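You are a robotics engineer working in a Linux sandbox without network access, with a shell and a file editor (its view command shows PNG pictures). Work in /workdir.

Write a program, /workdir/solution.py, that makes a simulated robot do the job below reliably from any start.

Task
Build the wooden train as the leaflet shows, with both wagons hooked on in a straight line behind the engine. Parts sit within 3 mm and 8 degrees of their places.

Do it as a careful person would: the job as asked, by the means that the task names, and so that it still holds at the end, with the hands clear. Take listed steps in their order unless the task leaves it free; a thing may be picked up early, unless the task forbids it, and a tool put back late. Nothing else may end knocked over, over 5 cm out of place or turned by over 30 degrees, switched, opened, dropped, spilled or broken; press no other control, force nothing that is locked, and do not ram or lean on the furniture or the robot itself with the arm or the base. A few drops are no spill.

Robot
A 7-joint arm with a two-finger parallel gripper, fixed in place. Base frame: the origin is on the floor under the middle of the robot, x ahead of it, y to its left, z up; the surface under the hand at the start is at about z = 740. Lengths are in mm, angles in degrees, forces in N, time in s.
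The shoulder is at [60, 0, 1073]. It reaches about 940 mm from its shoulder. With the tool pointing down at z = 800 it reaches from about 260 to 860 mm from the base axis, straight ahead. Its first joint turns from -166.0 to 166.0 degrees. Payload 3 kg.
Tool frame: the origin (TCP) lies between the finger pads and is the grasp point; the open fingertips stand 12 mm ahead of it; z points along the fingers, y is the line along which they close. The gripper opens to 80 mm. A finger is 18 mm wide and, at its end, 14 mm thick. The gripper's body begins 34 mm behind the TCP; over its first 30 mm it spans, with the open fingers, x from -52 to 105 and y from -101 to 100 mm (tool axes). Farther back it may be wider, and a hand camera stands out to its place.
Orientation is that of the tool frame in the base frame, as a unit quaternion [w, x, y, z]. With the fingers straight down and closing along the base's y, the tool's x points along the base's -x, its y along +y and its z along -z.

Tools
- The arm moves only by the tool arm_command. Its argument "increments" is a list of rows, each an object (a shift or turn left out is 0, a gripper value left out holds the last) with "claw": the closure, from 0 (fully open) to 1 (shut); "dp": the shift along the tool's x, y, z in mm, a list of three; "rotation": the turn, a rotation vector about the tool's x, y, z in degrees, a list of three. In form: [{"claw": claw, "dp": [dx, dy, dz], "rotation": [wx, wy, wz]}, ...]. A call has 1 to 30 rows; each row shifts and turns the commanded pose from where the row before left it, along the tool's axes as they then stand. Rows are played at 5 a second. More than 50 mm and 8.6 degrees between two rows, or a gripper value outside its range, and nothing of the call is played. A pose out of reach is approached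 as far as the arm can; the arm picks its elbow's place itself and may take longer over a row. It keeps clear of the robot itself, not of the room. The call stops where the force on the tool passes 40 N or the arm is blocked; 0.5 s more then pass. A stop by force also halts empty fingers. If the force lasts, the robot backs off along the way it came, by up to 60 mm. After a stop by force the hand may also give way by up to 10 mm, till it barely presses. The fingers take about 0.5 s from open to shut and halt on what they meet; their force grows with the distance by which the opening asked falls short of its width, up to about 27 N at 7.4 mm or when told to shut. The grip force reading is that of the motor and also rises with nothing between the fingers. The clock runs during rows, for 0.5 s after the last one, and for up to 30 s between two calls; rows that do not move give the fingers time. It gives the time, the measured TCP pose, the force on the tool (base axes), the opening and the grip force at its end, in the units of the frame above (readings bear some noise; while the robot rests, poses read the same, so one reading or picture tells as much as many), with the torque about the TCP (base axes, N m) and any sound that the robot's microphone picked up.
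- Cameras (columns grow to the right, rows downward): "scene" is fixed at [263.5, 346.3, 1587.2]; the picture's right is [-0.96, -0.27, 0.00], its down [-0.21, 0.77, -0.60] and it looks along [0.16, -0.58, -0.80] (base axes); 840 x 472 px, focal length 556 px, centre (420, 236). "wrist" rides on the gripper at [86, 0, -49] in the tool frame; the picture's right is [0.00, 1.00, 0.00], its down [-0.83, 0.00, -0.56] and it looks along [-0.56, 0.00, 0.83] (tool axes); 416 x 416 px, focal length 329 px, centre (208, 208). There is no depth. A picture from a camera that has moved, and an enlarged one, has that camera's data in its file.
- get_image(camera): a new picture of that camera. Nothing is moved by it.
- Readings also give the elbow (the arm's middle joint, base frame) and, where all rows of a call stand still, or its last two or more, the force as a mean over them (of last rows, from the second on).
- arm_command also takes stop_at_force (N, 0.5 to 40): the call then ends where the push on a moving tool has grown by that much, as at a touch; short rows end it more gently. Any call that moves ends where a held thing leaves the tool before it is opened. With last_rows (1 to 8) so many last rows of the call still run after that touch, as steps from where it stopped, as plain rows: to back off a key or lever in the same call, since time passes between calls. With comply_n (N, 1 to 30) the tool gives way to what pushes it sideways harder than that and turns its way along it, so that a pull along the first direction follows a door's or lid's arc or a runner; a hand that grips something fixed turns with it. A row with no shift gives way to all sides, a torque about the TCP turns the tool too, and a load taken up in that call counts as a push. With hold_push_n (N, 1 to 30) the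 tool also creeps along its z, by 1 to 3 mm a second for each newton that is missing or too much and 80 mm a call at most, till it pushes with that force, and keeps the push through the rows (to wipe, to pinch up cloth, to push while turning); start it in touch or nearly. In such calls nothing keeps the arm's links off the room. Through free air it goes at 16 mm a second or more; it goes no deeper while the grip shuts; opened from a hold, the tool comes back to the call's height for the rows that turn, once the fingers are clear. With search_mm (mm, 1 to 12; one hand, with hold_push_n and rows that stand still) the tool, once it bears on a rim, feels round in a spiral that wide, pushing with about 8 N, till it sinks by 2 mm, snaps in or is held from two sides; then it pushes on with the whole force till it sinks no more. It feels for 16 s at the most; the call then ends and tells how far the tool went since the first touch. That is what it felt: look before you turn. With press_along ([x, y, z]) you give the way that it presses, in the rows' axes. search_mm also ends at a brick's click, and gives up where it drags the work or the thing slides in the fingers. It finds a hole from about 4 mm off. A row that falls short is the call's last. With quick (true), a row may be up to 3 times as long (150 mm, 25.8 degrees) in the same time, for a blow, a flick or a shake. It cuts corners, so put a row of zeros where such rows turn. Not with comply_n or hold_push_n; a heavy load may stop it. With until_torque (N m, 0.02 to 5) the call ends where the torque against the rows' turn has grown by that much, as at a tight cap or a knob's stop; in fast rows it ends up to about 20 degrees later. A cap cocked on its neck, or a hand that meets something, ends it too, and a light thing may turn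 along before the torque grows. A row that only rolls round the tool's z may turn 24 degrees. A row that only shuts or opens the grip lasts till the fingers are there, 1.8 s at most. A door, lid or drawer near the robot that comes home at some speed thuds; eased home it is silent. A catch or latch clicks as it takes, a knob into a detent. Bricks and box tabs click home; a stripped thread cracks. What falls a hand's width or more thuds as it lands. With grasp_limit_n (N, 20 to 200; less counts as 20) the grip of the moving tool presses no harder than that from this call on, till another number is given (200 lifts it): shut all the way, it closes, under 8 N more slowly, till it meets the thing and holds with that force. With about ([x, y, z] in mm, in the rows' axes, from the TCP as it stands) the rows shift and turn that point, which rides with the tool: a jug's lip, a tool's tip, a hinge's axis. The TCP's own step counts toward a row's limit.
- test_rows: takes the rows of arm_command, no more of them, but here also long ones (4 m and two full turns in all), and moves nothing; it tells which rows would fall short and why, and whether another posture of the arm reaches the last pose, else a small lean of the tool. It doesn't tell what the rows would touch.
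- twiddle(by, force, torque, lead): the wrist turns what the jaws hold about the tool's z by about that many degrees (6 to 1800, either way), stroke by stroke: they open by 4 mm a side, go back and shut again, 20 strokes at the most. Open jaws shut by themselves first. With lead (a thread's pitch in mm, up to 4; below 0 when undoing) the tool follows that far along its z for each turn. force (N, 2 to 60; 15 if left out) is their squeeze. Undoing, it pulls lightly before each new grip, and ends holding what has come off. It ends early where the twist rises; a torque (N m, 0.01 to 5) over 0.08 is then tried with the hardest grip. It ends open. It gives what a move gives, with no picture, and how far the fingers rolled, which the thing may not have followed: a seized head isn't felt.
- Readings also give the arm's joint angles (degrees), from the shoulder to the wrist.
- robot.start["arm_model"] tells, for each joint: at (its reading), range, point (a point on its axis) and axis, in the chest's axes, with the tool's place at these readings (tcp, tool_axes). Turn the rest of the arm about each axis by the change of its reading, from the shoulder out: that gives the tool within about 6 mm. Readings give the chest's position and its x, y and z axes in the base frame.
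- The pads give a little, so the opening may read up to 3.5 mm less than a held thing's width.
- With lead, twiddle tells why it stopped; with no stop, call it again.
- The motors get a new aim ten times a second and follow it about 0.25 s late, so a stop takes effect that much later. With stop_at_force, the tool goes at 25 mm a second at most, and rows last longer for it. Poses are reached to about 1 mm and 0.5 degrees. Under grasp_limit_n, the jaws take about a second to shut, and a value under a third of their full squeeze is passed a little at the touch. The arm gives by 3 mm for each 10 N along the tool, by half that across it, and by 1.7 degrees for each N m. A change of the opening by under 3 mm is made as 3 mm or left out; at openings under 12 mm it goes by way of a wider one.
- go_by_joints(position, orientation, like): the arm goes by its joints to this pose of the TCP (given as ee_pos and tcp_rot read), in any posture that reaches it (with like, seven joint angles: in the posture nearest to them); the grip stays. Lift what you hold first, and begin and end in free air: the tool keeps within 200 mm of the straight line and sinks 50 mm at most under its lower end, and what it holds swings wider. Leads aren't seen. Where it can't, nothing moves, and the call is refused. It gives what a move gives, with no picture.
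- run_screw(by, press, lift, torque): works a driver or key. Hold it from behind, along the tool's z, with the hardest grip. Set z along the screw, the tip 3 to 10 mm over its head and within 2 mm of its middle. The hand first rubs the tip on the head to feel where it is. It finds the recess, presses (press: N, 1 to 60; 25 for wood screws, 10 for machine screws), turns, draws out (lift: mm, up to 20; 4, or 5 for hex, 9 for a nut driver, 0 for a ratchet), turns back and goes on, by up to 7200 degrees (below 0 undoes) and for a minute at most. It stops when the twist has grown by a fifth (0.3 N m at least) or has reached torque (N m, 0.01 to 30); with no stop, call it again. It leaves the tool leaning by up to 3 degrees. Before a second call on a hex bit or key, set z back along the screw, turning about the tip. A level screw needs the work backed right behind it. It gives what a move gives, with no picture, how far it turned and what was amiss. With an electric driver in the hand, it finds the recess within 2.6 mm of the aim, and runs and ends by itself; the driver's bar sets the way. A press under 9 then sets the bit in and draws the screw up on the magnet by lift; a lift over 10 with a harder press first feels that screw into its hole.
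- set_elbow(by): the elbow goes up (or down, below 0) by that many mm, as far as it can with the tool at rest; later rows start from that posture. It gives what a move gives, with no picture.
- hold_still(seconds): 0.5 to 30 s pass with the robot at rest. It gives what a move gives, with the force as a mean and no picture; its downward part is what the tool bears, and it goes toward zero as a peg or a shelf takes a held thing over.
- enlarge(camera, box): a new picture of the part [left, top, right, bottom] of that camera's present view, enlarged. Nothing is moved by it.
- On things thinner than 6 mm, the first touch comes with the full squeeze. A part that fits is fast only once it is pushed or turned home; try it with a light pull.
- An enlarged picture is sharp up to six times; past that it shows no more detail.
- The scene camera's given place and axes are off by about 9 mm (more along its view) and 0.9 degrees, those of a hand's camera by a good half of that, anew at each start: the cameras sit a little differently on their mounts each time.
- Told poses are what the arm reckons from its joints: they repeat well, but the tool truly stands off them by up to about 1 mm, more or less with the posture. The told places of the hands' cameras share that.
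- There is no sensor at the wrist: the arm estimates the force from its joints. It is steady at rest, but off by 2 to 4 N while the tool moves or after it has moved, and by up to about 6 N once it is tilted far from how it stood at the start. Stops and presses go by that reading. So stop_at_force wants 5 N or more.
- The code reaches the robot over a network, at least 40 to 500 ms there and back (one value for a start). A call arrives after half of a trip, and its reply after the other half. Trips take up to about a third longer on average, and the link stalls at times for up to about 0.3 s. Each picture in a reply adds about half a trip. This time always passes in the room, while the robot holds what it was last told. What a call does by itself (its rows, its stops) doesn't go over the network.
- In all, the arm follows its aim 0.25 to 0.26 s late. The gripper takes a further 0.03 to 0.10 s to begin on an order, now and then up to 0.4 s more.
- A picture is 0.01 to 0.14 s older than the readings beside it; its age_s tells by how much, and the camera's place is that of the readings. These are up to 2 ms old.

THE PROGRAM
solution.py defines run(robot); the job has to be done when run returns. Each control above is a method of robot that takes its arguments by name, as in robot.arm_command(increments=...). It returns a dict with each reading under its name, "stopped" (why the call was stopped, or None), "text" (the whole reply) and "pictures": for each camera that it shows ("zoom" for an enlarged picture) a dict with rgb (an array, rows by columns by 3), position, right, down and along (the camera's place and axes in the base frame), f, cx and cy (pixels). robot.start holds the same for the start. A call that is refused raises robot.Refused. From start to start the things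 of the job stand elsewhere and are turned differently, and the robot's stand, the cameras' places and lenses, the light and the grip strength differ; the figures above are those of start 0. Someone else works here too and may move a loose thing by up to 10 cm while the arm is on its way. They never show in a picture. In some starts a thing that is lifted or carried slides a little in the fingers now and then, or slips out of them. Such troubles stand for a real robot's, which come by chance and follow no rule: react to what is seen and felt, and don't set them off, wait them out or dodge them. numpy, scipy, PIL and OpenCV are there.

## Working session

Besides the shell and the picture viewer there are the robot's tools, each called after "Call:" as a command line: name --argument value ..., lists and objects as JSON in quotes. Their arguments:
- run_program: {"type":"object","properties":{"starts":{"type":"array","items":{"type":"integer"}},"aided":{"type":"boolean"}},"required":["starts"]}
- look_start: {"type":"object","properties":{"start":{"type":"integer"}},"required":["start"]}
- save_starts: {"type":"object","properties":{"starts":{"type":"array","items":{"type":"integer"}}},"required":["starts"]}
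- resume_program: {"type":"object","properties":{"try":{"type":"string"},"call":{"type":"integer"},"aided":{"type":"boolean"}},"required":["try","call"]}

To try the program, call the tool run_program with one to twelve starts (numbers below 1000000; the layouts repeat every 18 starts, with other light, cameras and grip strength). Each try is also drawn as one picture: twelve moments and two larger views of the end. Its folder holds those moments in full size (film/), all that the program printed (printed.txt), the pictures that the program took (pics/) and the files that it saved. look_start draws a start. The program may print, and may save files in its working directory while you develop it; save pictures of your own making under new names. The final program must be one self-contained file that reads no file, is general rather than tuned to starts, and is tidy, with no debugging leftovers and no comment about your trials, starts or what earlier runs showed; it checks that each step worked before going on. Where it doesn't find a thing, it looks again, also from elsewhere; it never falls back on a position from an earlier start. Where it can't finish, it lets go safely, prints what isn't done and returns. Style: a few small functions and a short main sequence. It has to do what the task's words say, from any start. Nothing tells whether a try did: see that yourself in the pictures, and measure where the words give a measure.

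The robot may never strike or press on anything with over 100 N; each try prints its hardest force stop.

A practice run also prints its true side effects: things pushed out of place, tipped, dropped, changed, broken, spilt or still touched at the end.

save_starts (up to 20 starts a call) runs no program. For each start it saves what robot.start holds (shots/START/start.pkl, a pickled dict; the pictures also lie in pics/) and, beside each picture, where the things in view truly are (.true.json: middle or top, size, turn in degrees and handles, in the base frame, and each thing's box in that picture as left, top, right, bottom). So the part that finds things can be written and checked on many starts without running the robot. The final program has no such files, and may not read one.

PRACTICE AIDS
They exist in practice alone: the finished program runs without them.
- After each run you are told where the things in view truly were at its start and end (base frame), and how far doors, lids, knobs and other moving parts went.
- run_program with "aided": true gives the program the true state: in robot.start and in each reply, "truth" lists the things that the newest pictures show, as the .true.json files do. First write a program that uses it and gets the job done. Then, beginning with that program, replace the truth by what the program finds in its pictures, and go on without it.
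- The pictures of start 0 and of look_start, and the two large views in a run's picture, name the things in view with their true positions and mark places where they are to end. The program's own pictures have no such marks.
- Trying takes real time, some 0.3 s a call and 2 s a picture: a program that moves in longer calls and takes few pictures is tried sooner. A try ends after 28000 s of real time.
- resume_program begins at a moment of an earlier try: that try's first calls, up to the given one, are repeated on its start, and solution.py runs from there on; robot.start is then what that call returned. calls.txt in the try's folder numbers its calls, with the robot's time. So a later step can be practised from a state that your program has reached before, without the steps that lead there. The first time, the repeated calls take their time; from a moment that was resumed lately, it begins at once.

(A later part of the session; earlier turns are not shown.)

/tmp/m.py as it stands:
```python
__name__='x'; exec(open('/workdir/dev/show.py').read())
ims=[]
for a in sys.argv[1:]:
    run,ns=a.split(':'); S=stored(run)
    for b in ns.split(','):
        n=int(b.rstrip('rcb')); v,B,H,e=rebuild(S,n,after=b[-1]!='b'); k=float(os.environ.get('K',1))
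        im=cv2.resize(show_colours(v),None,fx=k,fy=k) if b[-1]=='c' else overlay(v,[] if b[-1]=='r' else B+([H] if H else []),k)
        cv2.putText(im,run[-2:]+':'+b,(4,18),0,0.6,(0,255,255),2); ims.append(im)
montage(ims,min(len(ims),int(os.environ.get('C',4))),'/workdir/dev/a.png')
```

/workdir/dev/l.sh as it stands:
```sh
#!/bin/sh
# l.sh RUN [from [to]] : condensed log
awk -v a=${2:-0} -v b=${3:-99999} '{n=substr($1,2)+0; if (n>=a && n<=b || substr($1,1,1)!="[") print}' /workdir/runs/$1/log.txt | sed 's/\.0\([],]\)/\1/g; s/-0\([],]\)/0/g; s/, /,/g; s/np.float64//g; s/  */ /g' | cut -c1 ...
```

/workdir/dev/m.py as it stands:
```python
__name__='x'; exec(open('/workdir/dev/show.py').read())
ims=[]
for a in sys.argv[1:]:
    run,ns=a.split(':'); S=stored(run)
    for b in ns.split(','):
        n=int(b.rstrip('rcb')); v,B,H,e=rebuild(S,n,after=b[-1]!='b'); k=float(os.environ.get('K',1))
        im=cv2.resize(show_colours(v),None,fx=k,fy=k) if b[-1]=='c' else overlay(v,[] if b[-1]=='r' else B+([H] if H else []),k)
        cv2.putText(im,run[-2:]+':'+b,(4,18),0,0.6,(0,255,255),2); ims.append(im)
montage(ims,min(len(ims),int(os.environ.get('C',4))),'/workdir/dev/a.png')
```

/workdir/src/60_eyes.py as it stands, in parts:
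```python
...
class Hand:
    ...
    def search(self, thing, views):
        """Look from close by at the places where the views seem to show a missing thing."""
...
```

Call:
run_program --starts '[105,106,107,108,109,110]'

```text
start 105: the program ran to its end; ended at 1724 s after 762 calls; force stops 0; side effects: none; picture: runs/089_start105/film.png
truly, at the start (base frame, mm): toy engine middle [405.0, 415.0, 787.0], turned -29.0 degrees; red boiler block middle [228.0, 387.0, 760.0], turned 63.0 degrees; black chimney middle [457.0, 564.0, 762.0], turned -165.0 degrees; yellow steam dome middle [248.0, 501.0, 757.0], turned 44.0 degrees; yellow cab block middle [433.0, 218.0, 762.0], turned 97.0 degrees; black cab roof middle [347.0, 334.0, 748.0], turned -93.0 degrees; goods wagon middle [758.0, 166.0, 788.0], turned -67.0 degrees; orange long block middle [587.0, 417.0, 751.0], turned 51.0 degrees; white round block middle [490.0, 14.0, 751.0], turned -149.0 degrees; teal long block middle [540.0, 232.0, 751.0], turned 110.0 degrees; yellow round block middle [425.0, 96.0, 751.0], turned -171.0 degrees; green plank middle [298.0, 253.0, 746.0], turned -48.0 degrees; milk wagon middle [671.0, 46.0, 767.0], turned -41.0 degrees; toy milk churn middle [384.0, 159.0, 763.0], turned -139.0 degrees; toy milk churn middle [616.0, 327.0, 763.0], turned -96.0 degrees; toy milk churn middle [507.0, 157.0, 763.0], turned -146.0 degrees
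truly, at the end (base frame, mm): toy engine middle [390.0, 423.0, 787.0], turned -29.0 degrees; red boiler block middle [360.0, 440.0, 790.0], turned -30.0 degrees; black chimney middle [346.0, 448.0, 818.0], turned -165.0 degrees; yellow steam dome middle [374.0, 431.0, 813.0], turned 17.0 degrees; yellow cab block middle [409.0, 411.0, 792.0], turned 153.0 degrees; black cab roof middle [409.0, 412.0, 821.0], turned -31.0 degrees; goods wagon middle [511.0, 354.0, 788.0], turned -30.0 degrees; toy engine front wheel middle [345.0, 448.0, 757.0], turned to 4.9 degrees (shut 0.0, open 360.0); toy engine rear wheel middle [409.0, 412.0, 757.0], turned to -37.5 degrees (shut 0.0, open 360.0); peg holder middle [329.0, 576.0, 748.0], turned -45.0 degrees; leaflet middle [715.0, 544.0, 873.0], turned -50.0 degrees
truly, parts that move: toy engine front wheel turns from 0 (shut) to 360 (open) degrees: 4.9 at the start, 4.9 to 4.9 on the way, 4.9 at the end; toy engine rear wheel turns from 0 (shut) to 360 (open) degrees: -37.5 at the start, -37.5 to -37.5 on the way, -37.5 at the end
Trouble: the cab has moved.
Trouble: the goods wagon has slid too far in the fingers.
Trouble: the goods wagon is not where it was.
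Trouble: the dome is not in its seat.
Trouble: the chimney is not in its seat.
Trouble: the chimney is not in its seat.
Trouble: the arm stopped: stopped in row 20: the held thing left the tool; the commanded pose is now the measured one.
The dome leans by 6.9 degrees.
The dome leans by 5.2 degrees.
The chimney leans by 7.8 degrees.
The dome leans by 5.4 degrees.
The chimney leans by 3.0 degrees.
The train is built.
done 16 real 1973 cpu 409 ['1:the cab has moved', '5:the goods wagon has slid too far in the fingers', '5:the goods wagon is not where it was', 'dome gone', 'chimney perched', 'chimney perched', '4:the arm stopped: stopped in row 20: the held thing', 'd!']
['dok', 'c!', 'dok', 'cok']

start 106: the program ran to its end; ended at 901 s after 540 calls; force stops 0; side effects: none; picture: runs/089_start106/film.png
truly, at the start (base frame, mm): toy engine middle [460.0, 377.0, 787.0], turned -51.0 degrees; red boiler block middle [502.0, 555.0, 760.0], turned -113.0 degrees; black chimney middle [310.0, 233.0, 762.0], turned -79.0 degrees; yellow steam dome middle [565.0, 227.0, 757.0], turned 144.0 degrees; yellow cab block middle [571.0, 405.0, 762.0], turned 157.0 degrees; black cab roof middle [411.0, 223.0, 748.0], turned 54.0 degrees; goods wagon middle [877.0, 58.0, 788.0], turned -7.0 degrees; orange long block middle [341.0, 312.0, 751.0], turned -20.0 degrees; white round block middle [504.0, 195.0, 751.0], turned 34.0 degrees; teal long block middle [585.0, 144.0, 751.0], turned 87.0 degrees; yellow round block middle [728.0, 301.0, 751.0], turned -173.0 degrees; green plank middle [176.0, 455.0, 746.0], turned 48.0 degrees; milk wagon middle [699.0, -61.0, 767.0], turned -47.0 degrees; toy milk churn middle [685.0, 96.0, 763.0], turned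 66.0 degrees; toy milk churn middle [758.0, 201.0, 763.0], turned -28.0 degrees; toy milk churn middle [645.0, -132.0, 763.0], turned -136.0 degrees
truly, at the end (base frame, mm): toy engine middle [459.0, 379.0, 787.0], turned -51.0 degrees; red boiler block middle [438.0, 405.0, 790.0], turned -50.0 degrees; black chimney middle [427.0, 417.0, 818.0], turned -71.0 degrees; yellow steam dome middle [448.0, 392.0, 813.0], turned 171.0 degrees; yellow cab block middle [474.0, 362.0, 792.0], turned 128.0 degrees; black cab roof middle [474.0, 362.0, 821.0], turned 129.0 degrees; goods wagon middle [548.0, 271.0, 788.0], turned -51.0 degrees; orange long block middle [538.0, 285.0, 781.0], turned -51.0 degrees; white round block middle [572.0, 242.0, 781.0], turned 83.0 degrees; teal long block middle [561.0, 256.0, 803.0], turned 129.0 degrees; yellow round block middle [526.0, 299.0, 803.0], turned -151.0 degrees; green plank middle [549.0, 270.0, 820.0], turned -51.0 degrees; milk wagon middle [647.0, 151.0, 767.0], turned -51.0 degrees; toy milk churn middle [647.0, 151.0, 793.0], turned 65.0 degrees; toy milk churn middle [624.0, 180.0, 793.0], turned -33.0 degrees; toy milk churn middle [671.0, 122.0, 793.0], turned -113.0 degrees
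The dome leans by 8.4 degrees.
The dome leans by 5.7 degrees.
The chimney leans by 7.8 degrees.
The dome leans by 5.4 degrees.
The chimney leans by 3.7 degrees.
The train is built.
done 16 real 962 cpu 126 ['d!', 'dok', 'c!', 'dok', 'cok']
[]

start 107: the program ran to its end; ended at 1001 s after 560 calls; force stops 0; side effects: none; picture: runs/089_start107/film.png
truly, at the start (base frame, mm): toy engine middle [479.0, 431.0, 787.0], turned -50.0 degrees; red boiler block middle [579.0, 611.0, 760.0], turned 23.0 degrees; black chimney middle [521.0, 546.0, 762.0], turned -143.0 degrees; yellow steam dome middle [416.0, 376.0, 757.0], turned 142.0 degrees; yellow cab block middle [257.0, 664.0, 762.0], turned 107.0 degrees; black cab roof middle [289.0, 371.0, 748.0], turned -47.0 degrees; goods wagon middle [917.0, 145.0, 788.0], turned -53.0 degrees; orange long block middle [610.0, 367.0, 751.0], turned 87.0 degrees; white round block middle [414.0, 293.0, 751.0], turned -1.0 degrees; teal long block middle [573.0, 28.0, 751.0], turned -61.0 degrees; yellow round block middle [576.0, 448.0, 751.0], turned 59.0 degrees; green plank middle [313.0, 460.0, 746.0], turned -42.0 degrees; milk wagon middle [699.0, 67.0, 767.0], turned -25.0 degrees; toy milk churn middle [710.0, -88.0, 763.0], turned 75.0 degrees; toy milk churn middle [467.0, 255.0, 763.0], turned 57.0 degrees; toy milk churn middle [727.0, 370.0, 763.0], turned 53.0 degrees
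truly, at the end (base frame, mm): toy engine middle [481.0, 430.0, 787.0], turned -49.0 degrees; red boiler block middle [459.0, 455.0, 790.0], turned 131.0 degrees; black chimney middle [448.0, 467.0, 818.0], turned -148.0 degrees; yellow steam dome middle [470.0, 441.0, 813.0], turned -117.0 degrees; yellow cab block middle [496.0, 414.0, 792.0], turned 131.0 degrees; black cab roof middle [496.0, 412.0, 821.0], turned -51.0 degrees; goods wagon middle [572.0, 323.0, 788.0], turned -49.0 degrees; orange long block middle [560.0, 336.0, 781.0], turned -49.0 degrees; white round block middle [596.0, 294.0, 781.0], turned -49.0 degrees; teal long block middle [584.0, 308.0, 803.0], turned -49.0 degrees; green plank middle [572.0, 322.0, 820.0], turned -49.0 degrees; milk wagon middle [672.0, 204.0, 767.0], turned -50.0 degrees; toy milk churn middle [696.0, 176.0, 793.0], turned 97.0 degrees; toy milk churn middle [673.0, 205.0, 793.0], turned 100.0 degrees; toy milk churn middle [648.0, 233.0, 793.0], turned 76.0 degrees; orange tail lamp middle [722.0, 146.0, 776.0], turned 83.0 degrees
Trouble: the cab is not where it was.
Trouble: something is in the way.
The dome leans by 7.8 degrees.
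The dome leans by 5.5 degrees.
The chimney leans by 7.8 degrees.
The dome leans by 5.6 degrees.
The chimney leans by 2.9 degrees.
The train is built.
done 16 real 1072 cpu 138 ['1:the cab is not where it was', '11:something is in the way', 'd!', 'dok', 'c!', 'dok', 'cok']
[]

start 108: the program ran to its end; ended at 1516 s after 916 calls; force stops 0; side effects: none; picture: runs/089_start108/film.png
truly, at the start (base frame, mm): toy engine middle [573.0, -70.0, 787.0], turned -110.0 degrees; red boiler block middle [402.0, -41.0, 760.0], turned 159.0 degrees; black chimney middle [418.0, 35.0, 762.0], turned 144.0 degrees; yellow steam dome middle [385.0, 94.0, 757.0], turned -82.0 degrees; yellow cab block middle [601.0, -205.0, 762.0], turned 5.0 degrees; black cab roof middle [304.0, -184.0, 748.0], turned -26.0 degrees; goods wagon middle [649.0, -582.0, 788.0], turned -110.0 degrees; orange long block middle [679.0, -149.0, 751.0], turned 95.0 degrees; white round block middle [413.0, -223.0, 751.0], turned -83.0 degrees; teal long block middle [498.0, -208.0, 751.0], turned -178.0 degrees; yellow round block middle [424.0, -294.0, 751.0], turned -146.0 degrees; green plank middle [598.0, -325.0, 746.0], turned 51.0 degrees; milk wagon middle [354.0, -591.0, 767.0], turned -118.0 degrees; toy milk churn middle [449.0, -128.0, 763.0], turned -109.0 degrees; toy milk churn middle [504.0, -470.0, 763.0], turned 18.0 degrees; toy milk churn middle [305.0, -398.0, 763.0], turned 162.0 degrees
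truly, at the end (base frame, mm): toy engine middle [573.0, -66.0, 787.0], turned -109.0 degrees; red boiler block middle [584.0, -34.0, 790.0], turned -110.0 degrees; black chimney middle [588.0, -18.0, 818.0], turned -82.0 degrees; yellow steam dome middle [577.0, -50.0, 813.0], turned -100.0 degrees; yellow cab block middle [566.0, -87.0, 792.0], turned 71.0 degrees; black cab roof middle [565.0, -88.0, 821.0], turned 71.0 degrees; goods wagon middle [527.0, -196.0, 788.0], turned -110.0 degrees; orange long block middle [533.0, -179.0, 781.0], turned -110.0 degrees; white round block middle [515.0, -231.0, 781.0], turned -58.0 degrees; teal long block middle [521.0, -214.0, 803.0], turned -110.0 degrees; green plank middle [527.0, -196.0, 820.0], turned 70.0 degrees; milk wagon middle [476.0, -340.0, 767.0], turned -109.0 degrees; toy milk churn middle [464.0, -375.0, 793.0], turned -167.0 degrees; toy milk churn middle [487.0, -305.0, 793.0], turned 36.0 degrees; toy milk churn middle [475.0, -340.0, 793.0], turned -166.0 degrees; orange tail lamp middle [450.0, -413.0, 776.0], turned 73.0 degrees
Trouble: the chimney is not where it was.
The dome leans by 7.4 degrees.
The dome leans by 5.3 degrees.
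The chimney leans by 7.8 degrees.
The dome leans by 5.7 degrees.
The chimney leans by 7.8 degrees.
The dome leans by 5.6 degrees.
The chimney leans by 7.8 degrees.
The dome leans by 5.5 degrees.
The chimney leans by 7.4 degrees.
The dome leans by 6.0 degrees.
The chimney leans by 7.8 degrees.
The dome leans by 5.7 degrees.
The chimney leans by 6.4 degrees.
The train is built.
done 16 real 1735 cpu 187 ['3:the chimney is not where it was', 'd!', 'dok', 'c!', 'dok', 'c!', 'dok', 'c!']
['dok', 'c!', 'dok', 'c!', 'dok', 'cok']

start 109: the program ran to its end; ended at 1231 s after 701 calls; force stops 0; side effects: none; picture: runs/089_start109/film.png
truly, at the start (base frame, mm): toy engine middle [564.0, -131.0, 787.0], turned -80.0 degrees; red boiler block middle [585.0, 196.0, 760.0], turned -171.0 degrees; black chimney middle [445.0, -56.0, 762.0], turned 53.0 degrees; yellow steam dome middle [596.0, -280.0, 757.0], turned 13.0 degrees; yellow cab block middle [678.0, -183.0, 762.0], turned 176.0 degrees; black cab roof middle [396.0, 166.0, 748.0], turned 176.0 degrees; goods wagon middle [677.0, -534.0, 788.0], turned -110.0 degrees; orange long block middle [669.0, -24.0, 751.0], turned -9.0 degrees; white round block middle [415.0, -293.0, 751.0], turned -163.0 degrees; teal long block middle [391.0, 15.0, 751.0], turned -89.0 degrees; yellow round block middle [387.0, -413.0, 751.0], turned 122.0 degrees; green plank middle [348.0, -139.0, 746.0], turned -106.0 degrees; milk wagon middle [453.0, -585.0, 767.0], turned -59.0 degrees; toy milk churn middle [512.0, -421.0, 763.0], turned -13.0 degrees; toy milk churn middle [347.0, -288.0, 763.0], turned 157.0 degrees; toy milk churn middle [570.0, -458.0, 763.0], turned 34.0 degrees
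truly, at the end (base frame, mm): toy engine middle [567.0, -140.0, 787.0], turned -78.0 degrees; red boiler block middle [560.0, -107.0, 790.0], turned 102.0 degrees; black chimney middle [557.0, -91.0, 818.0], turned 92.0 degrees; yellow steam dome middle [563.0, -123.0, 813.0], turned 27.0 degrees; yellow cab block middle [572.0, -162.0, 792.0], turned 100.0 degrees; black cab roof middle [572.0, -161.0, 821.0], turned 101.0 degrees; goods wagon middle [596.0, -277.0, 788.0], turned -79.0 degrees; toy engine front wheel middle [556.0, -89.0, 757.0], turned to 26.0 degrees (shut 0.0, open 360.0); toy engine rear wheel middle [572.0, -162.0, 757.0], turned to 29.2 degrees (shut 0.0, open 360.0); goods wagon front wheel middle [589.0, -241.0, 757.0], turned to 25.0 degrees (shut 0.0, open 360.0); peg holder middle [590.0, 75.0, 748.0], turned -90.0 degrees; leaflet middle [846.0, -209.0, 873.0], turned -92.0 degrees
truly, parts that move: toy engine front wheel turns from 0 (shut) to 360 (open) degrees: 26 at the start, 26 to 26 on the way, 26 at the end; toy engine rear wheel turns from 0 (shut) to 360 (open) degrees: 29.2 at the start, 29.2 to 29.2 on the way, 29.2 at the end; goods wagon front wheel turns from 0 (shut) to 360 (open) degrees: 25 at the start, 25 to 25 on the way, 25 at the end
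Trouble: the views of the engine disagree.
Trouble: the cab is not where it was.
Trouble: the chimney is not in its seat.
The dome leans by 9.0 degrees.
The dome leans by 5.7 degrees.
The chimney leans by 8.0 degrees.
The dome leans by 5.7 degrees.
The chimney leans by 1.9 degrees.
The train is built.
done 16 real 1296 cpu 218 ['0:the views of the engine disagree', '1:the cab is not where it was', 'chimney gone', 'd!', 'dok', 'c!', 'dok', 'cok']
[]

start 110: the program ran to its end; ended at 970 s after 562 calls; force stops 0; side effects: none; picture: runs/089_start110/film.png
truly, at the start (base frame, mm): toy engine middle [491.0, 361.0, 787.0], turned -55.0 degrees; red boiler block middle [527.0, 485.0, 760.0], turned 176.0 degrees; black chimney middle [450.0, 596.0, 762.0], turned 71.0 degrees; yellow steam dome middle [279.0, 499.0, 757.0], turned -47.0 degrees; yellow cab block middle [215.0, 516.0, 762.0], turned 112.0 degrees; black cab roof middle [201.0, 316.0, 748.0], turned -25.0 degrees; goods wagon middle [866.0, 153.0, 788.0], turned -47.0 degrees; orange long block middle [398.0, 466.0, 751.0], turned 12.0 degrees; white round block middle [434.0, 81.0, 751.0], turned 116.0 degrees; teal long block middle [687.0, 268.0, 751.0], turned 91.0 degrees; yellow round block middle [604.0, 396.0, 751.0], turned -110.0 degrees; green plank middle [350.0, 322.0, 746.0], turned 121.0 degrees; milk wagon middle [684.0, -83.0, 767.0], turned -35.0 degrees; toy milk churn middle [448.0, 249.0, 763.0], turned 178.0 degrees; toy milk churn middle [597.0, 185.0, 763.0], turned -153.0 degrees; toy milk churn middle [624.0, 79.0, 763.0], turned 65.0 degrees
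truly, at the end (base frame, mm): toy engine middle [493.0, 360.0, 787.0], turned -55.0 degrees; red boiler block middle [474.0, 388.0, 790.0], turned -54.0 degrees; black chimney middle [464.0, 402.0, 818.0], turned 59.0 degrees; yellow steam dome middle [483.0, 375.0, 813.0], turned -71.0 degrees; yellow cab block middle [507.0, 342.0, 792.0], turned 124.0 degrees; black cab roof middle [507.0, 342.0, 821.0], turned -56.0 degrees; goods wagon middle [575.0, 246.0, 788.0], turned -53.0 degrees; orange long block middle [564.0, 261.0, 781.0], turned 127.0 degrees; teal long block middle [588.0, 231.0, 803.0], turned 127.0 degrees; yellow round block middle [554.0, 276.0, 803.0], turned -132.0 degrees; green plank middle [577.0, 246.0, 820.0], turned 127.0 degrees; milk wagon middle [668.0, 122.0, 767.0], turned -54.0 degrees; toy milk churn middle [690.0, 91.0, 793.0], turned 124.0 degrees; toy milk churn middle [669.0, 121.0, 793.0], turned -161.0 degrees; toy milk churn middle [647.0, 152.0, 793.0], turned 94.0 degrees; orange tail lamp middle [713.0, 59.0, 776.0], turned -172.0 degrees
The dome leans by 8.2 degrees.
The dome leans by 4.4 degrees.
The chimney leans by 8.3 degrees.
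The dome leans by 5.0 degrees.
The chimney leans by 2.6 degrees.
The train is built.
done 16 real 1073 cpu 130 ['d!', 'dok', 'c!', 'dok', 'cok']
[]
```

```bash
cd /workdir; grep -n "MOVE 5" runs/089_start105/log.txt | cut -c1-150; n=$(grep -m1 "slid too far" runs/089_start105/log.txt | sed 's/^\[\([0-9]*\).*/\1/'); W=200 dev/l.sh 089_start105 $((n-14)) $((n+32)) | grep -v "find "
```

```text
163:[159 t369] MOVE 5 churn PARK cost 10 grip [0.0, 0.0, 27.0] 26 p13 a0 from [30.0, 647.0, 767.0, 119.0, -0.0, 0.0] to [32.0, 442.0, 767.0, 120.0, -0
188:[181 t416] MOVE 5 lamp PARK cost 7 grip [0.0, 0.0, 25.0] 19 p13 a0 from [34.0, 605.0, 765.0, 161.0, -0.0, 0.0] to [53.0, 638.0, 765.0, 165.0, -0.0
208:[200 t448] MOVE 5 goods wagon seat cost 0 grip [0.0, 0.0, 60.0] 10 p13 a0 from [13.0, 719.0, 800.0, -35.0, 0.0, -0.0] to [36.0, 581.0, 801.0, -21.
389:[384 t1026] MOVE 5 goods wagon seat cost 1 grip [0.0, 0.0, 60.0] 10 p13 a0 from [66.0, 513.0, 800.0, 134.0, -0.0, 0.0] to [38.0, 573.0, 800.0, 68.
[204 t462] travel [13,719,904,-35,0,0 err [-0.2,0.1,-0.5,0.2,-0.3,0] j [13.6,40.3,-0.4,84.2,-0.1,55.4,35.1]
[205 t462] locate goods wagon v[81] [-0.5,-1.7,0.8,0,0,0.1] sup/ov [(0.84,0.9),(0.72,0.91)] sh 1.00
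[205 t462] strangers [[1190,275,750]]
[206 t465] close [1.6,-0.9,54.2,0 0 -0.1] err [-0.3,0.3,-0.4,0.1,-0.2,0.2]
[207 t465] locate goods wagon v[81,82] [0 0 0.1,0.1,0 0] sup/ov [(0.8,0.91),(0.64,0.89)] sh 1.00
[208 t470] descend 49.0 fix [0.1,-0.1,-0.1,-0.1,-0.1,0 err [-0.5,0.2,0.2,0.2,-0.2,0.2] F [0.6,-1,1]
[209 t472] jaws 0 9.8 35.8
[210 t473] move [0 0,-45,0 0 0] err [-0.4,-0.1,0,-0.1,0,-0.1] F [-1,-1.4,-2.8] 
[211 t473] hold v83 [0 0 0 0 0 0 sup 0.27/0.15 n 316 sh 0.72 w 8.8
[212 t489] travel [47,545,931,-31,0,0 err [0 -0.1,0.3,-0.2,0.2,0.2] j [31.9,10.9,15,127.6,-4,41.8,34]
[213 t489] hold v84 [0 0 0 0 0 0 sup 0.31/0.19 n 316 sh 0.72 w 8.8
[213 t489] locate engine v[84] [-0.2,0,-0.3,-0.1,0.3,-0.3] sup/ov [(0.51,0.73),(0.45,0.67)] sh 0.59
[214 t503] close [-76.8,-78.3,111.7,-0.2,0.3,0.3] err [-2,-0.3,-7.4,-0.1,-0.7,0.2]
[215 t503] hold v85 [0 0 0 0 0 0 sup 0.27/0.19 n 316 sh 0.72 w 9.3
[215 t503] glimpse engine 85 [0 0,0,0,0,0 0.27 0.06
[216 t516] close [1.7,0.5,7.6,0.2,0.7,-0.2] err [-1.3,0.1,-0.2,-0.3,-0.2,-0.2]
[217 t516] hold v86 [0 0 0 0 0 0 sup 0.35/0.24 n 316 sh 0.73 w 9.4
[217 t516] glimpse engine 86 [0 0,0,0,0,0 0.42 0.05
[217 t516] TROUBLE the goods wagon has slid too far in the fingers v86 [0.14,0.42] [0.53,0.51]
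[218 t529] move [0,0.2,-90.3,0 0 0] err [1.2,0.5,7.7,0.3,0.7,-0.2] F [0.2,-1.8,-2.7] 
[220 t534] travel [24,661,1101,12,-15,-3] err [0,-0.1,-0.2,0.2,0,-0.2] j [24.7,31.7,0.9,66.8,-3.4,96.3,-10.8]
[221 t534] hold v87 [0 0 0 0 0 0 sup 0.43/0.26 n 316 sh 0.72 w 9.3
[222 t549] travel [21,506,1094,-54,-12,16] err [0,-0.3,-0.1,0 0 -0.1] j [20.6,-0.4,-5.5,114.3,15.2,79.9,44.2]
[223 t549] hold v88 [0 0 0 0 0 0 sup 0.36/0.23 n 316 sh 0.74 w 9.3
[224 t566] travel [22,568,1105,14,0,0] err [0.3,-0.4,0 -0.1,0.1,-0.1] j [23.4,2,-1.1,110.9,0.1,67.1,-14]
[225 t566] hold v89 [0 0 0 0 0 0 sup 0.36/0.28 n 316 sh 0.72 w 9.3
[225 t566] parking goods wagon 13 [267.8,461.7,739.9,0,0,65.8]
[226 t584] travel [66,507,860,45,0 0] err [0.5,0 -0.7,0 0 0.1] j [48.7,14.6,16.2,136.1,-7.9,30.2,-39.4]
[227 t584] hold v90 [0 0 0 0 0 0 sup 0.43/0.23 n 316 sh 0.72 w 9.3
[228 t597] close [0 -0.1,40,0,0,0] err [0.7,-0.6,-0.6,0 0 0.1]
[229 t597] hold v91 [0 0 0 0 0 0 sup 0.46/0.21 n 316 sh 0.73 w 9.3
[230 t611] descend 23 TOUCH 22.2 fix [0,0 0,0 0 0] err [0.4,-1.2,-22.2,0.2,-0.2,0.1] F [0.9,-1.8,0.7]
[231 t611] hold v92 [0 0 0 0 0 0 sup 0.41/0.24 n 316 sh 0.73 w 9.3
[231 t611] lowered False goods wagon [0.4,-1,19.1,0 -0.3,-0.1]
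[232 t624] jaws 23.0 23.2 0.0
[233 t626] move [0,0.2,-80,0 0 0] err [-0.2,-0.1,0.3,0 0.1,0.2] F [0.5,-1.3,1] 
[234 t626] LOST goods wagon
[234 t626] TROUBLE the goods wagon is not where it was v93 [0.33,0.31] [0.71,0.68]
[235 t628] jaws 80 80.0 0.1
[237 t633] travel [66,465,991,0 -15,0] err [-0.2,-0.4,0.4,0.2,0.1,0 j [45.2,0,20.6,128.6,-0.2,66.4,0]
[239 t638] travel [64,500,994,72,-6,-19] err [0.5,-0.3,-0.5,0,0,0 j [46.2,1.9,23.2,127.6,-21.9,60.8,-53.8]
[241 t644] travel [68,501,994,-72,-6,19] err [0.1,0 0 0.1,-0.3,-0.2] j [42,1.8,20.5,127.7,20.1,60.2,55]
[242 t644] LOST engine
[243 t650] travel [66,465,955,0 -5,0] err [-0.2,0.4,-0.6,0.1,-0.1,-0.2] j [43.6,-2.3,22.7,138.7,1.1,48.2,-0.9]
[245 t655] travel [61,514,955,95,0,-5] err [-0.5,-0.3,-0.9,0 0,0.1] j [40.4,3.5,21.8,133.1,-9.1,43.7,-87.3]
[247 t662] travel [71,506,955,-85,0 5] err [0.5,0,-0.4,-0.2,0 0.1] j [47.4,2.5,23,134.3,5.7,43.9,80.1]
[249 t670] travel [52,492,957,0 -5,0] err [0.6,0.5,-0.6,0.1,-0.2,-0.1] j [36.2,1.8,15.8,133.5,-0.8,49.5,0.6]
```

```bash
cd /workdir; grep "lean z\|NUDGE" runs/089_start108/log.txt | awk '{ if ($3=="NUDGE") print; else printf "%s:%s(y%s) ", substr($5,1,1), $6, $10 }' | cut -c1-900; grep FINAL runs/089_*/log.txt | awk -F: '{a[$1]=$0} END{for(k in a) print a[k]}' | cut -c1-170
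```

```text
d:-7.4(y-0.8) d:-7.6(y9.5) d:-7.6(y9.5) d:-8.0(y10.2) d:-7.8(y10.2) d:-7.8(y10.2) d:-7.6(y10.2) d:-7.8(y11.4) d:-7.6(y11.4) d:-8.0(y11.9) d:-8.0(y11.9) d:-7.2(y12.7) d:-7.3(y12.7) d:-7.2(y12.7) d:-5.4(y13.5) [555 t1037] NUDGE dome True 
d:-5.3(y-0.8) [566 t1072] NUDGE dome False 
c:-7.8(y-0.7) c:-7.7(y6.7) c:-7.7(y6.6) c:-7.7(y6.6) c:-7.6(y7.7) c:-7.6(y7.7) c:-7.6(y7.7) c:-7.7(y8.4) c:-7.7(y8.4) c:-7.7(y8.4) c:-7.7(y9.4) c:-7.7(y9.3) c:-7.2(y9.8) c:-7.2(y9.9) c:-5.3(y10.8) c:-5.3(y10.7) c:-5.3(y10.7) c:-3.5(y11.5) c:-3.5(y11.6) c:-3.5(y11.6) c:-3.5(y11.4) c:-0.7(y13.0) c:-0.6(y13.1) c:-0.6(y13.1) c:1.1(y14.0) c:1.1(y14.0) c:1.1(y14.0) [624 t1126] NUDGE chimney True 
d:-5.7(y-1.9) [635 t1159] NUDGE dome False 
c:-7.8(y-1.4) c:-7.8(y6.0) c:-7.8(y6.0) c:-7.7(y6.8) c:-7.7(y6.8) c:-7.7(y8.0) c:-7.7(y7.9) c:-7.7(y8.0) c:-7.7(y7.9) c:-7.7(y9.1) c:-7.7(y9.1) c:-7.7(y9.1) c:-7.7(y9.1) c:-6.6(y10.3) c:-6.6(y10.2) c:-6.6(y10.2) c:-4.8(y11.2) c:-4.8(y11.1) c:-4.0(y11.5) c:-4.0(y11.5) c:-1.9(y12.4) c:-1.9(y12.4) c:-1.9(y12.5) c:0.1(y13.2) c:0.1(y13.1) c:0.1(y13.2) c:0.1(y13.1) [693 t1213] NUDGE chimney True 
d:-5.6(y-1.0) [704 t1246] NUDGE dome False 
c:-7.8(y-1.6) c:-7.7(y6.4) c:-7.7(y6.2) c:-7.7(y7.3) c:-7.7(y7.3) c:-7.7(y7.3) c:-7.7(y8.3) c:-7.7(y8.2) c:-7.7(y8.2) c:-7.7(y8.2) c:-7.7(y9.5) c:-7.7(y9.4) c:-7.7(y9.4) c:-6.1(y10.6) c:-6.1(y10.6) c:-6.1(y10.6) c:-6.0(y10.6) c:-4.3(y11.7) c:-4.3(y11.7) c:-4.3(y11.7) c:-3.2(y12.2) c:-3.2(y12.2) c:-1.5(y12.7) c:-1.4(y12.9) c:0.6(y13.6) c:0.6(y13.5) c:0.6(y13.5) [762 t1300] NUDGE chimney True 
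d:-5.5(y-1.2) [773 t1333] NUDGE dome False 
c:-7.4(y-0.9) c:-7.4(y6.4) c:-7.4(y6.3) c:-7.4(y6.8) c:-7.4(y7.6) c:-7.4(y7.5) c:-7.4(y7.5) c:-7.4(y8.4) c:-7.4(y8.4) c:-7.4(y8.4) c:-7.4(y8.4) c:-7.3(y9.7) c:-7.2(y10.0) c:-7.2(y10.0) c:-5.4(y10.8) c:-5.4(y10.8) c:-5.4(y10.8) c:-5.4(y10.8) c:-3.6(y11.6) c:-3.6(y11.7) c:-3.5(y11.7) c:-1.7(y12.4) c:-1.7(y12.4) c:-1.7(y12.4) c:0.4(y13.4) c:0.4(y13.5) [829 t1385] NUDGE chimney True 
d:-6.0(y-1.3) [840 t1418] NUDGE dome False 
c:-7.8(y-1.6) c:-7.7(y5.8) c:-7.7(y7.2) c:-7.7(y7.2) c:-7.7(y7.2) c:-7.7(y7.2) c:-7.7(y7.9) c:-7.7(y7.9) c:-7.6(y8.0) c:-7.7(y8.7) c:-7.7(y8.7) c:-7.7(y8.7) c:-7.6(y9.6) c:-7.7(y9.6) c:-7.7(y9.6) c:-6.9(y10.2) c:-5.1(y10.8) c:-5.1(y10.8) c:-5.0(y10.8) c:-3.1(y11.9) c:-3.1(y11.9) c:-3.0(y11.9) c:-3.1(y11.9) c:-0.2(y13.4) c:-0.2(y13.4) c:-0.2(y13.4) c:1.4(y14.2) [898 t1472] NUDGE chimney True 
d:-5.7(y-1.3) [909 t1505] NUDGE dome False 
c:-6.4(y-1.8) [914 t1512] NUDGE chimney False 
runs/089_start107/log.txt:[549 t977] FINAL [[0.9, -1.7, 0.3, 0.0, 0.2, 0.0], [1.1, -1.6, 1.4, -0.1, -0.5, -0.5]]
runs/089_start106/log.txt:[529 t874] FINAL [[1.0, -0.1, 0.6, 0.1, 0.1, -0.8], [1.0, 0.7, 0.9, -0.2, -0.5, -0.2]]
runs/089_start105/log.txt:[751 t1697] FINAL [[0.6, 0.9, -0.0, 0.2, -0.0, 0.1], [1.5, -0.9, 0.4, -0.3, -0.0, -0.1]]
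runs/089_start110/log.txt:[551 t945] FINAL [[1.4, 3.0, -0.5, 0.1, 0.4, 2.3], [1.3, -1.5, 1.1, 0.3, -0.3, -1.4]]
runs/089_start109/log.txt:[690 t1206] FINAL [[1.2, -0.8, 1.3, -0.2, -0.2, -1.2], [0.8, 1.1, 0.2, 0.2, -0.1, 0.6]]
runs/089_start108/log.txt:[905 t1492] FINAL [[-2.5, -0.8, 0.6, -0.2, -0.4, -0.9], [-1.0, -0.1, 0.3, -0.0, -0.1, 0.7]]
```

```bash
cd /workdir; K=1 C=4 timeout 200 python3 dev/m.py 089_start105:82,83r,83,84r,85r,86r,91r,93r; ls -la dev/a.png
```

```text
-rw-r--r-- 1 agent agent 1568245 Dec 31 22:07 dev/a.png
```

View /workdir/dev/a.png

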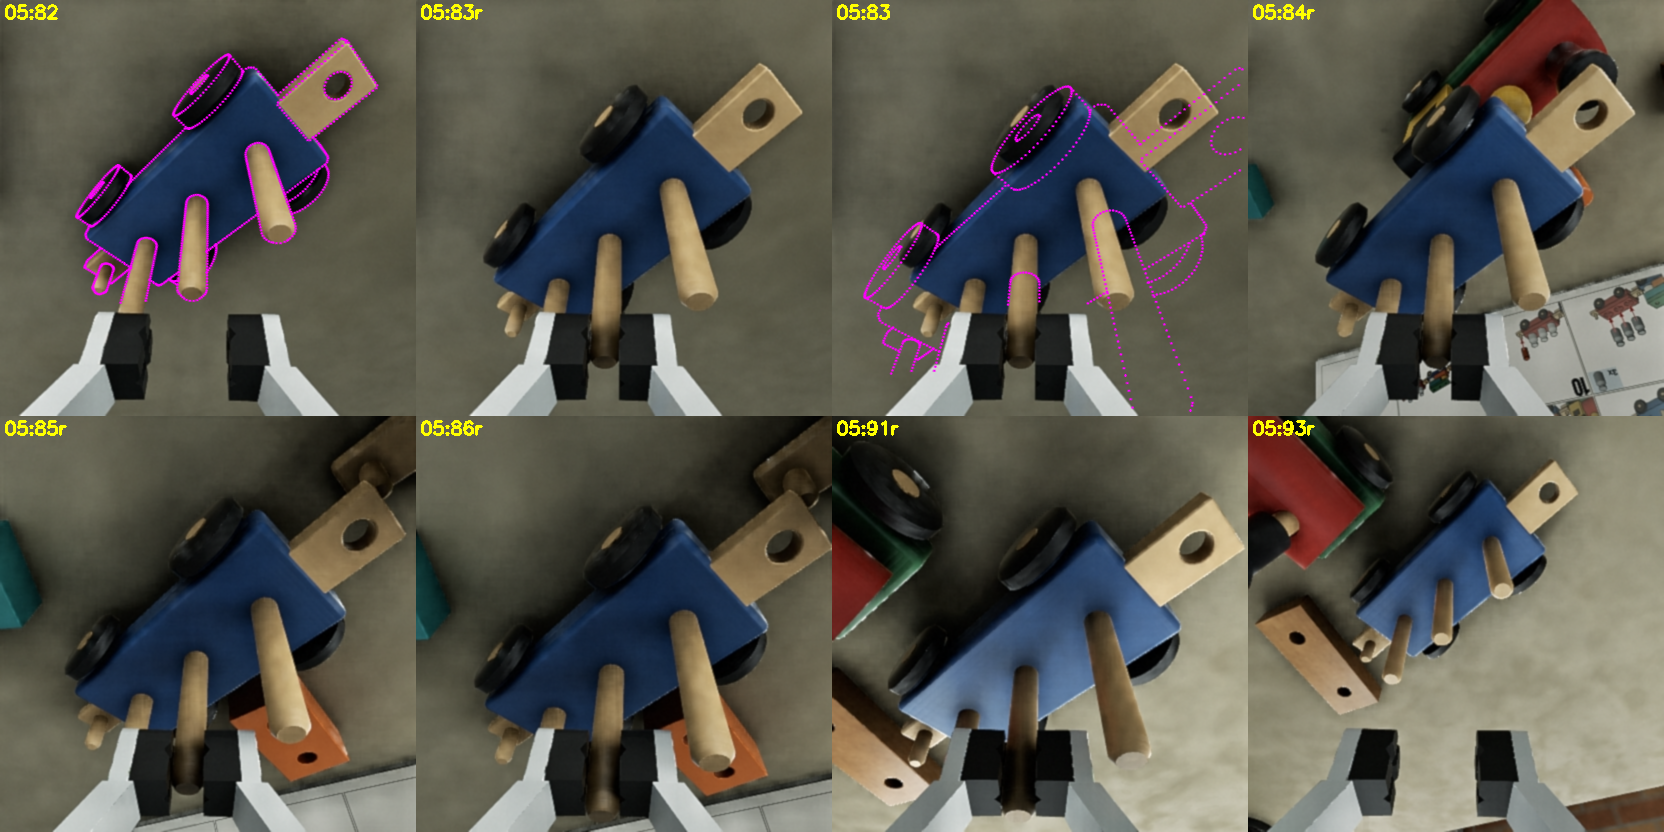

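```bash
cd /workdir; python3 - <<'E'
import glob,re
tot=0
for f in sorted(glob.glob('runs/08[0-9]_*/log.txt')):
    part=None; seq=[]
    def flush():
        if any(s is not None and s<0.56 for s in seq): print(f[5:18],part,seq[:9])
    for l in open(f):
        if ' MOVE ' in l: flush(); part=' '.join(l.split()[3:6]); seq=[]; tot+=1
        m=re.search(r'hold v(\d+).*sup ([\d.]+)/',l)
        if m: seq.append(float(m[2]))
        elif 'hold v' in l: seq.append(None)
    flush()
print(tot)
E
grep -h SLID runs/08[0-9]_*/log.txt | sed 's/.*SLID \[//; s/\].*//' | awk -F, '{print int(sqrt($1*$1+$2*$2+$3*$3)/3)*3}' | sort -n | uniq -c | tr '\n' ';'; sed -n '/^def fit/,/^def /p' src/30_vision.py; grep -n "def bounds" -A6 src/*.py
```

```text
083_start91/l 14 churn seat [0.52, 0.68, None, None]
085_start96/l 0 boiler seat [0.29]
085_start98/l 3 chimney PARK [0.27, 0.37, 0.32, 0.38]
088_start105/ 5 goods wagon [0.88, 0.84, 0.29, 0.29, 0.28, 0.27, 0.28, 0.3, 0.31]
089_start105/ 5 goods wagon [0.27, 0.31, 0.27, 0.35, 0.43, 0.36, 0.36, 0.43, 0.46]
089_start107/ 14 churn seat [0.51, 0.52, None, None]
514
     48 0;     20 3;      5 6;      1 9;def fit(shape, T, views, blockers, spread, axes=np.eye(4), reaches=(4, 2.5, 1.5, 1, 0.7)):
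    """Move a pose to where the shape's edges meet those of the pictures.

    spread is how far it may be off along and about the given axes. Returns the pose, the share
    of its visible edges that were found in the last view, and the share of edges that is visible.
    """
    frame = axes.copy()
    frame[:3, 3] = apply(T, shape.centre)
    prior, change, start = np.diag(1 / np.square(spread)), np.zeros(6), inv(frame) @ T
    seen_at, support, share = None, 0.0, 0.0
    for reach in reaches:
        if seen_at is None or norm(change - seen_at) > 1.5:
            seen_at = change.copy()
            sights = [(view, *visible_edges(shape, T, view, blockers)) for view in views]
            sights = [sight for sight in sights if len(sight[1]) >= 12]
            if not sights:
                return T, 0.0, 0.0
            share = max(sight[2] for sight in sights)
        normal, right = prior.copy(), -prior @ change
        moved = frame @ pose(change[:3], change[3:])
        for view, chosen, _ in sights:
            pixels = max(2.0, reach * view.scale(frame[:3, 3]))
            points, offset, strength, slope = match_edges(shape, T, view, chosen, pixels)
            rows = motion_rows(points, slope, moved)
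            weight = strength / (1 + (2.5 * offset / pixels) ** 2) ** 2
            normal += rows.T @ (rows * weight[:, None])
            right += rows.T @ (weight * offset)
            support = np.mean((strength > 0.3) & (np.abs(offset) < 0.6 * pixels))
        change = change + np.linalg.solve(normal, right)
        T = frame @ pose(change[:3], change[3:]) @ start
    return T, support, share
src/20_parts.py:3:def bounds(shape, T=np.eye(4)):
src/20_parts.py-4-    """The box round a shape at the pose T."""
src/20_parts.py-5-    corners = apply(T, np.vstack(shape.corners))
src/20_parts.py-6-    return np.array([[corners.min(0), corners.max(0)]])
src/20_parts.py-7-
src/20_parts.py-8-
src/20_parts.py-9-def landed(shape, T):
```

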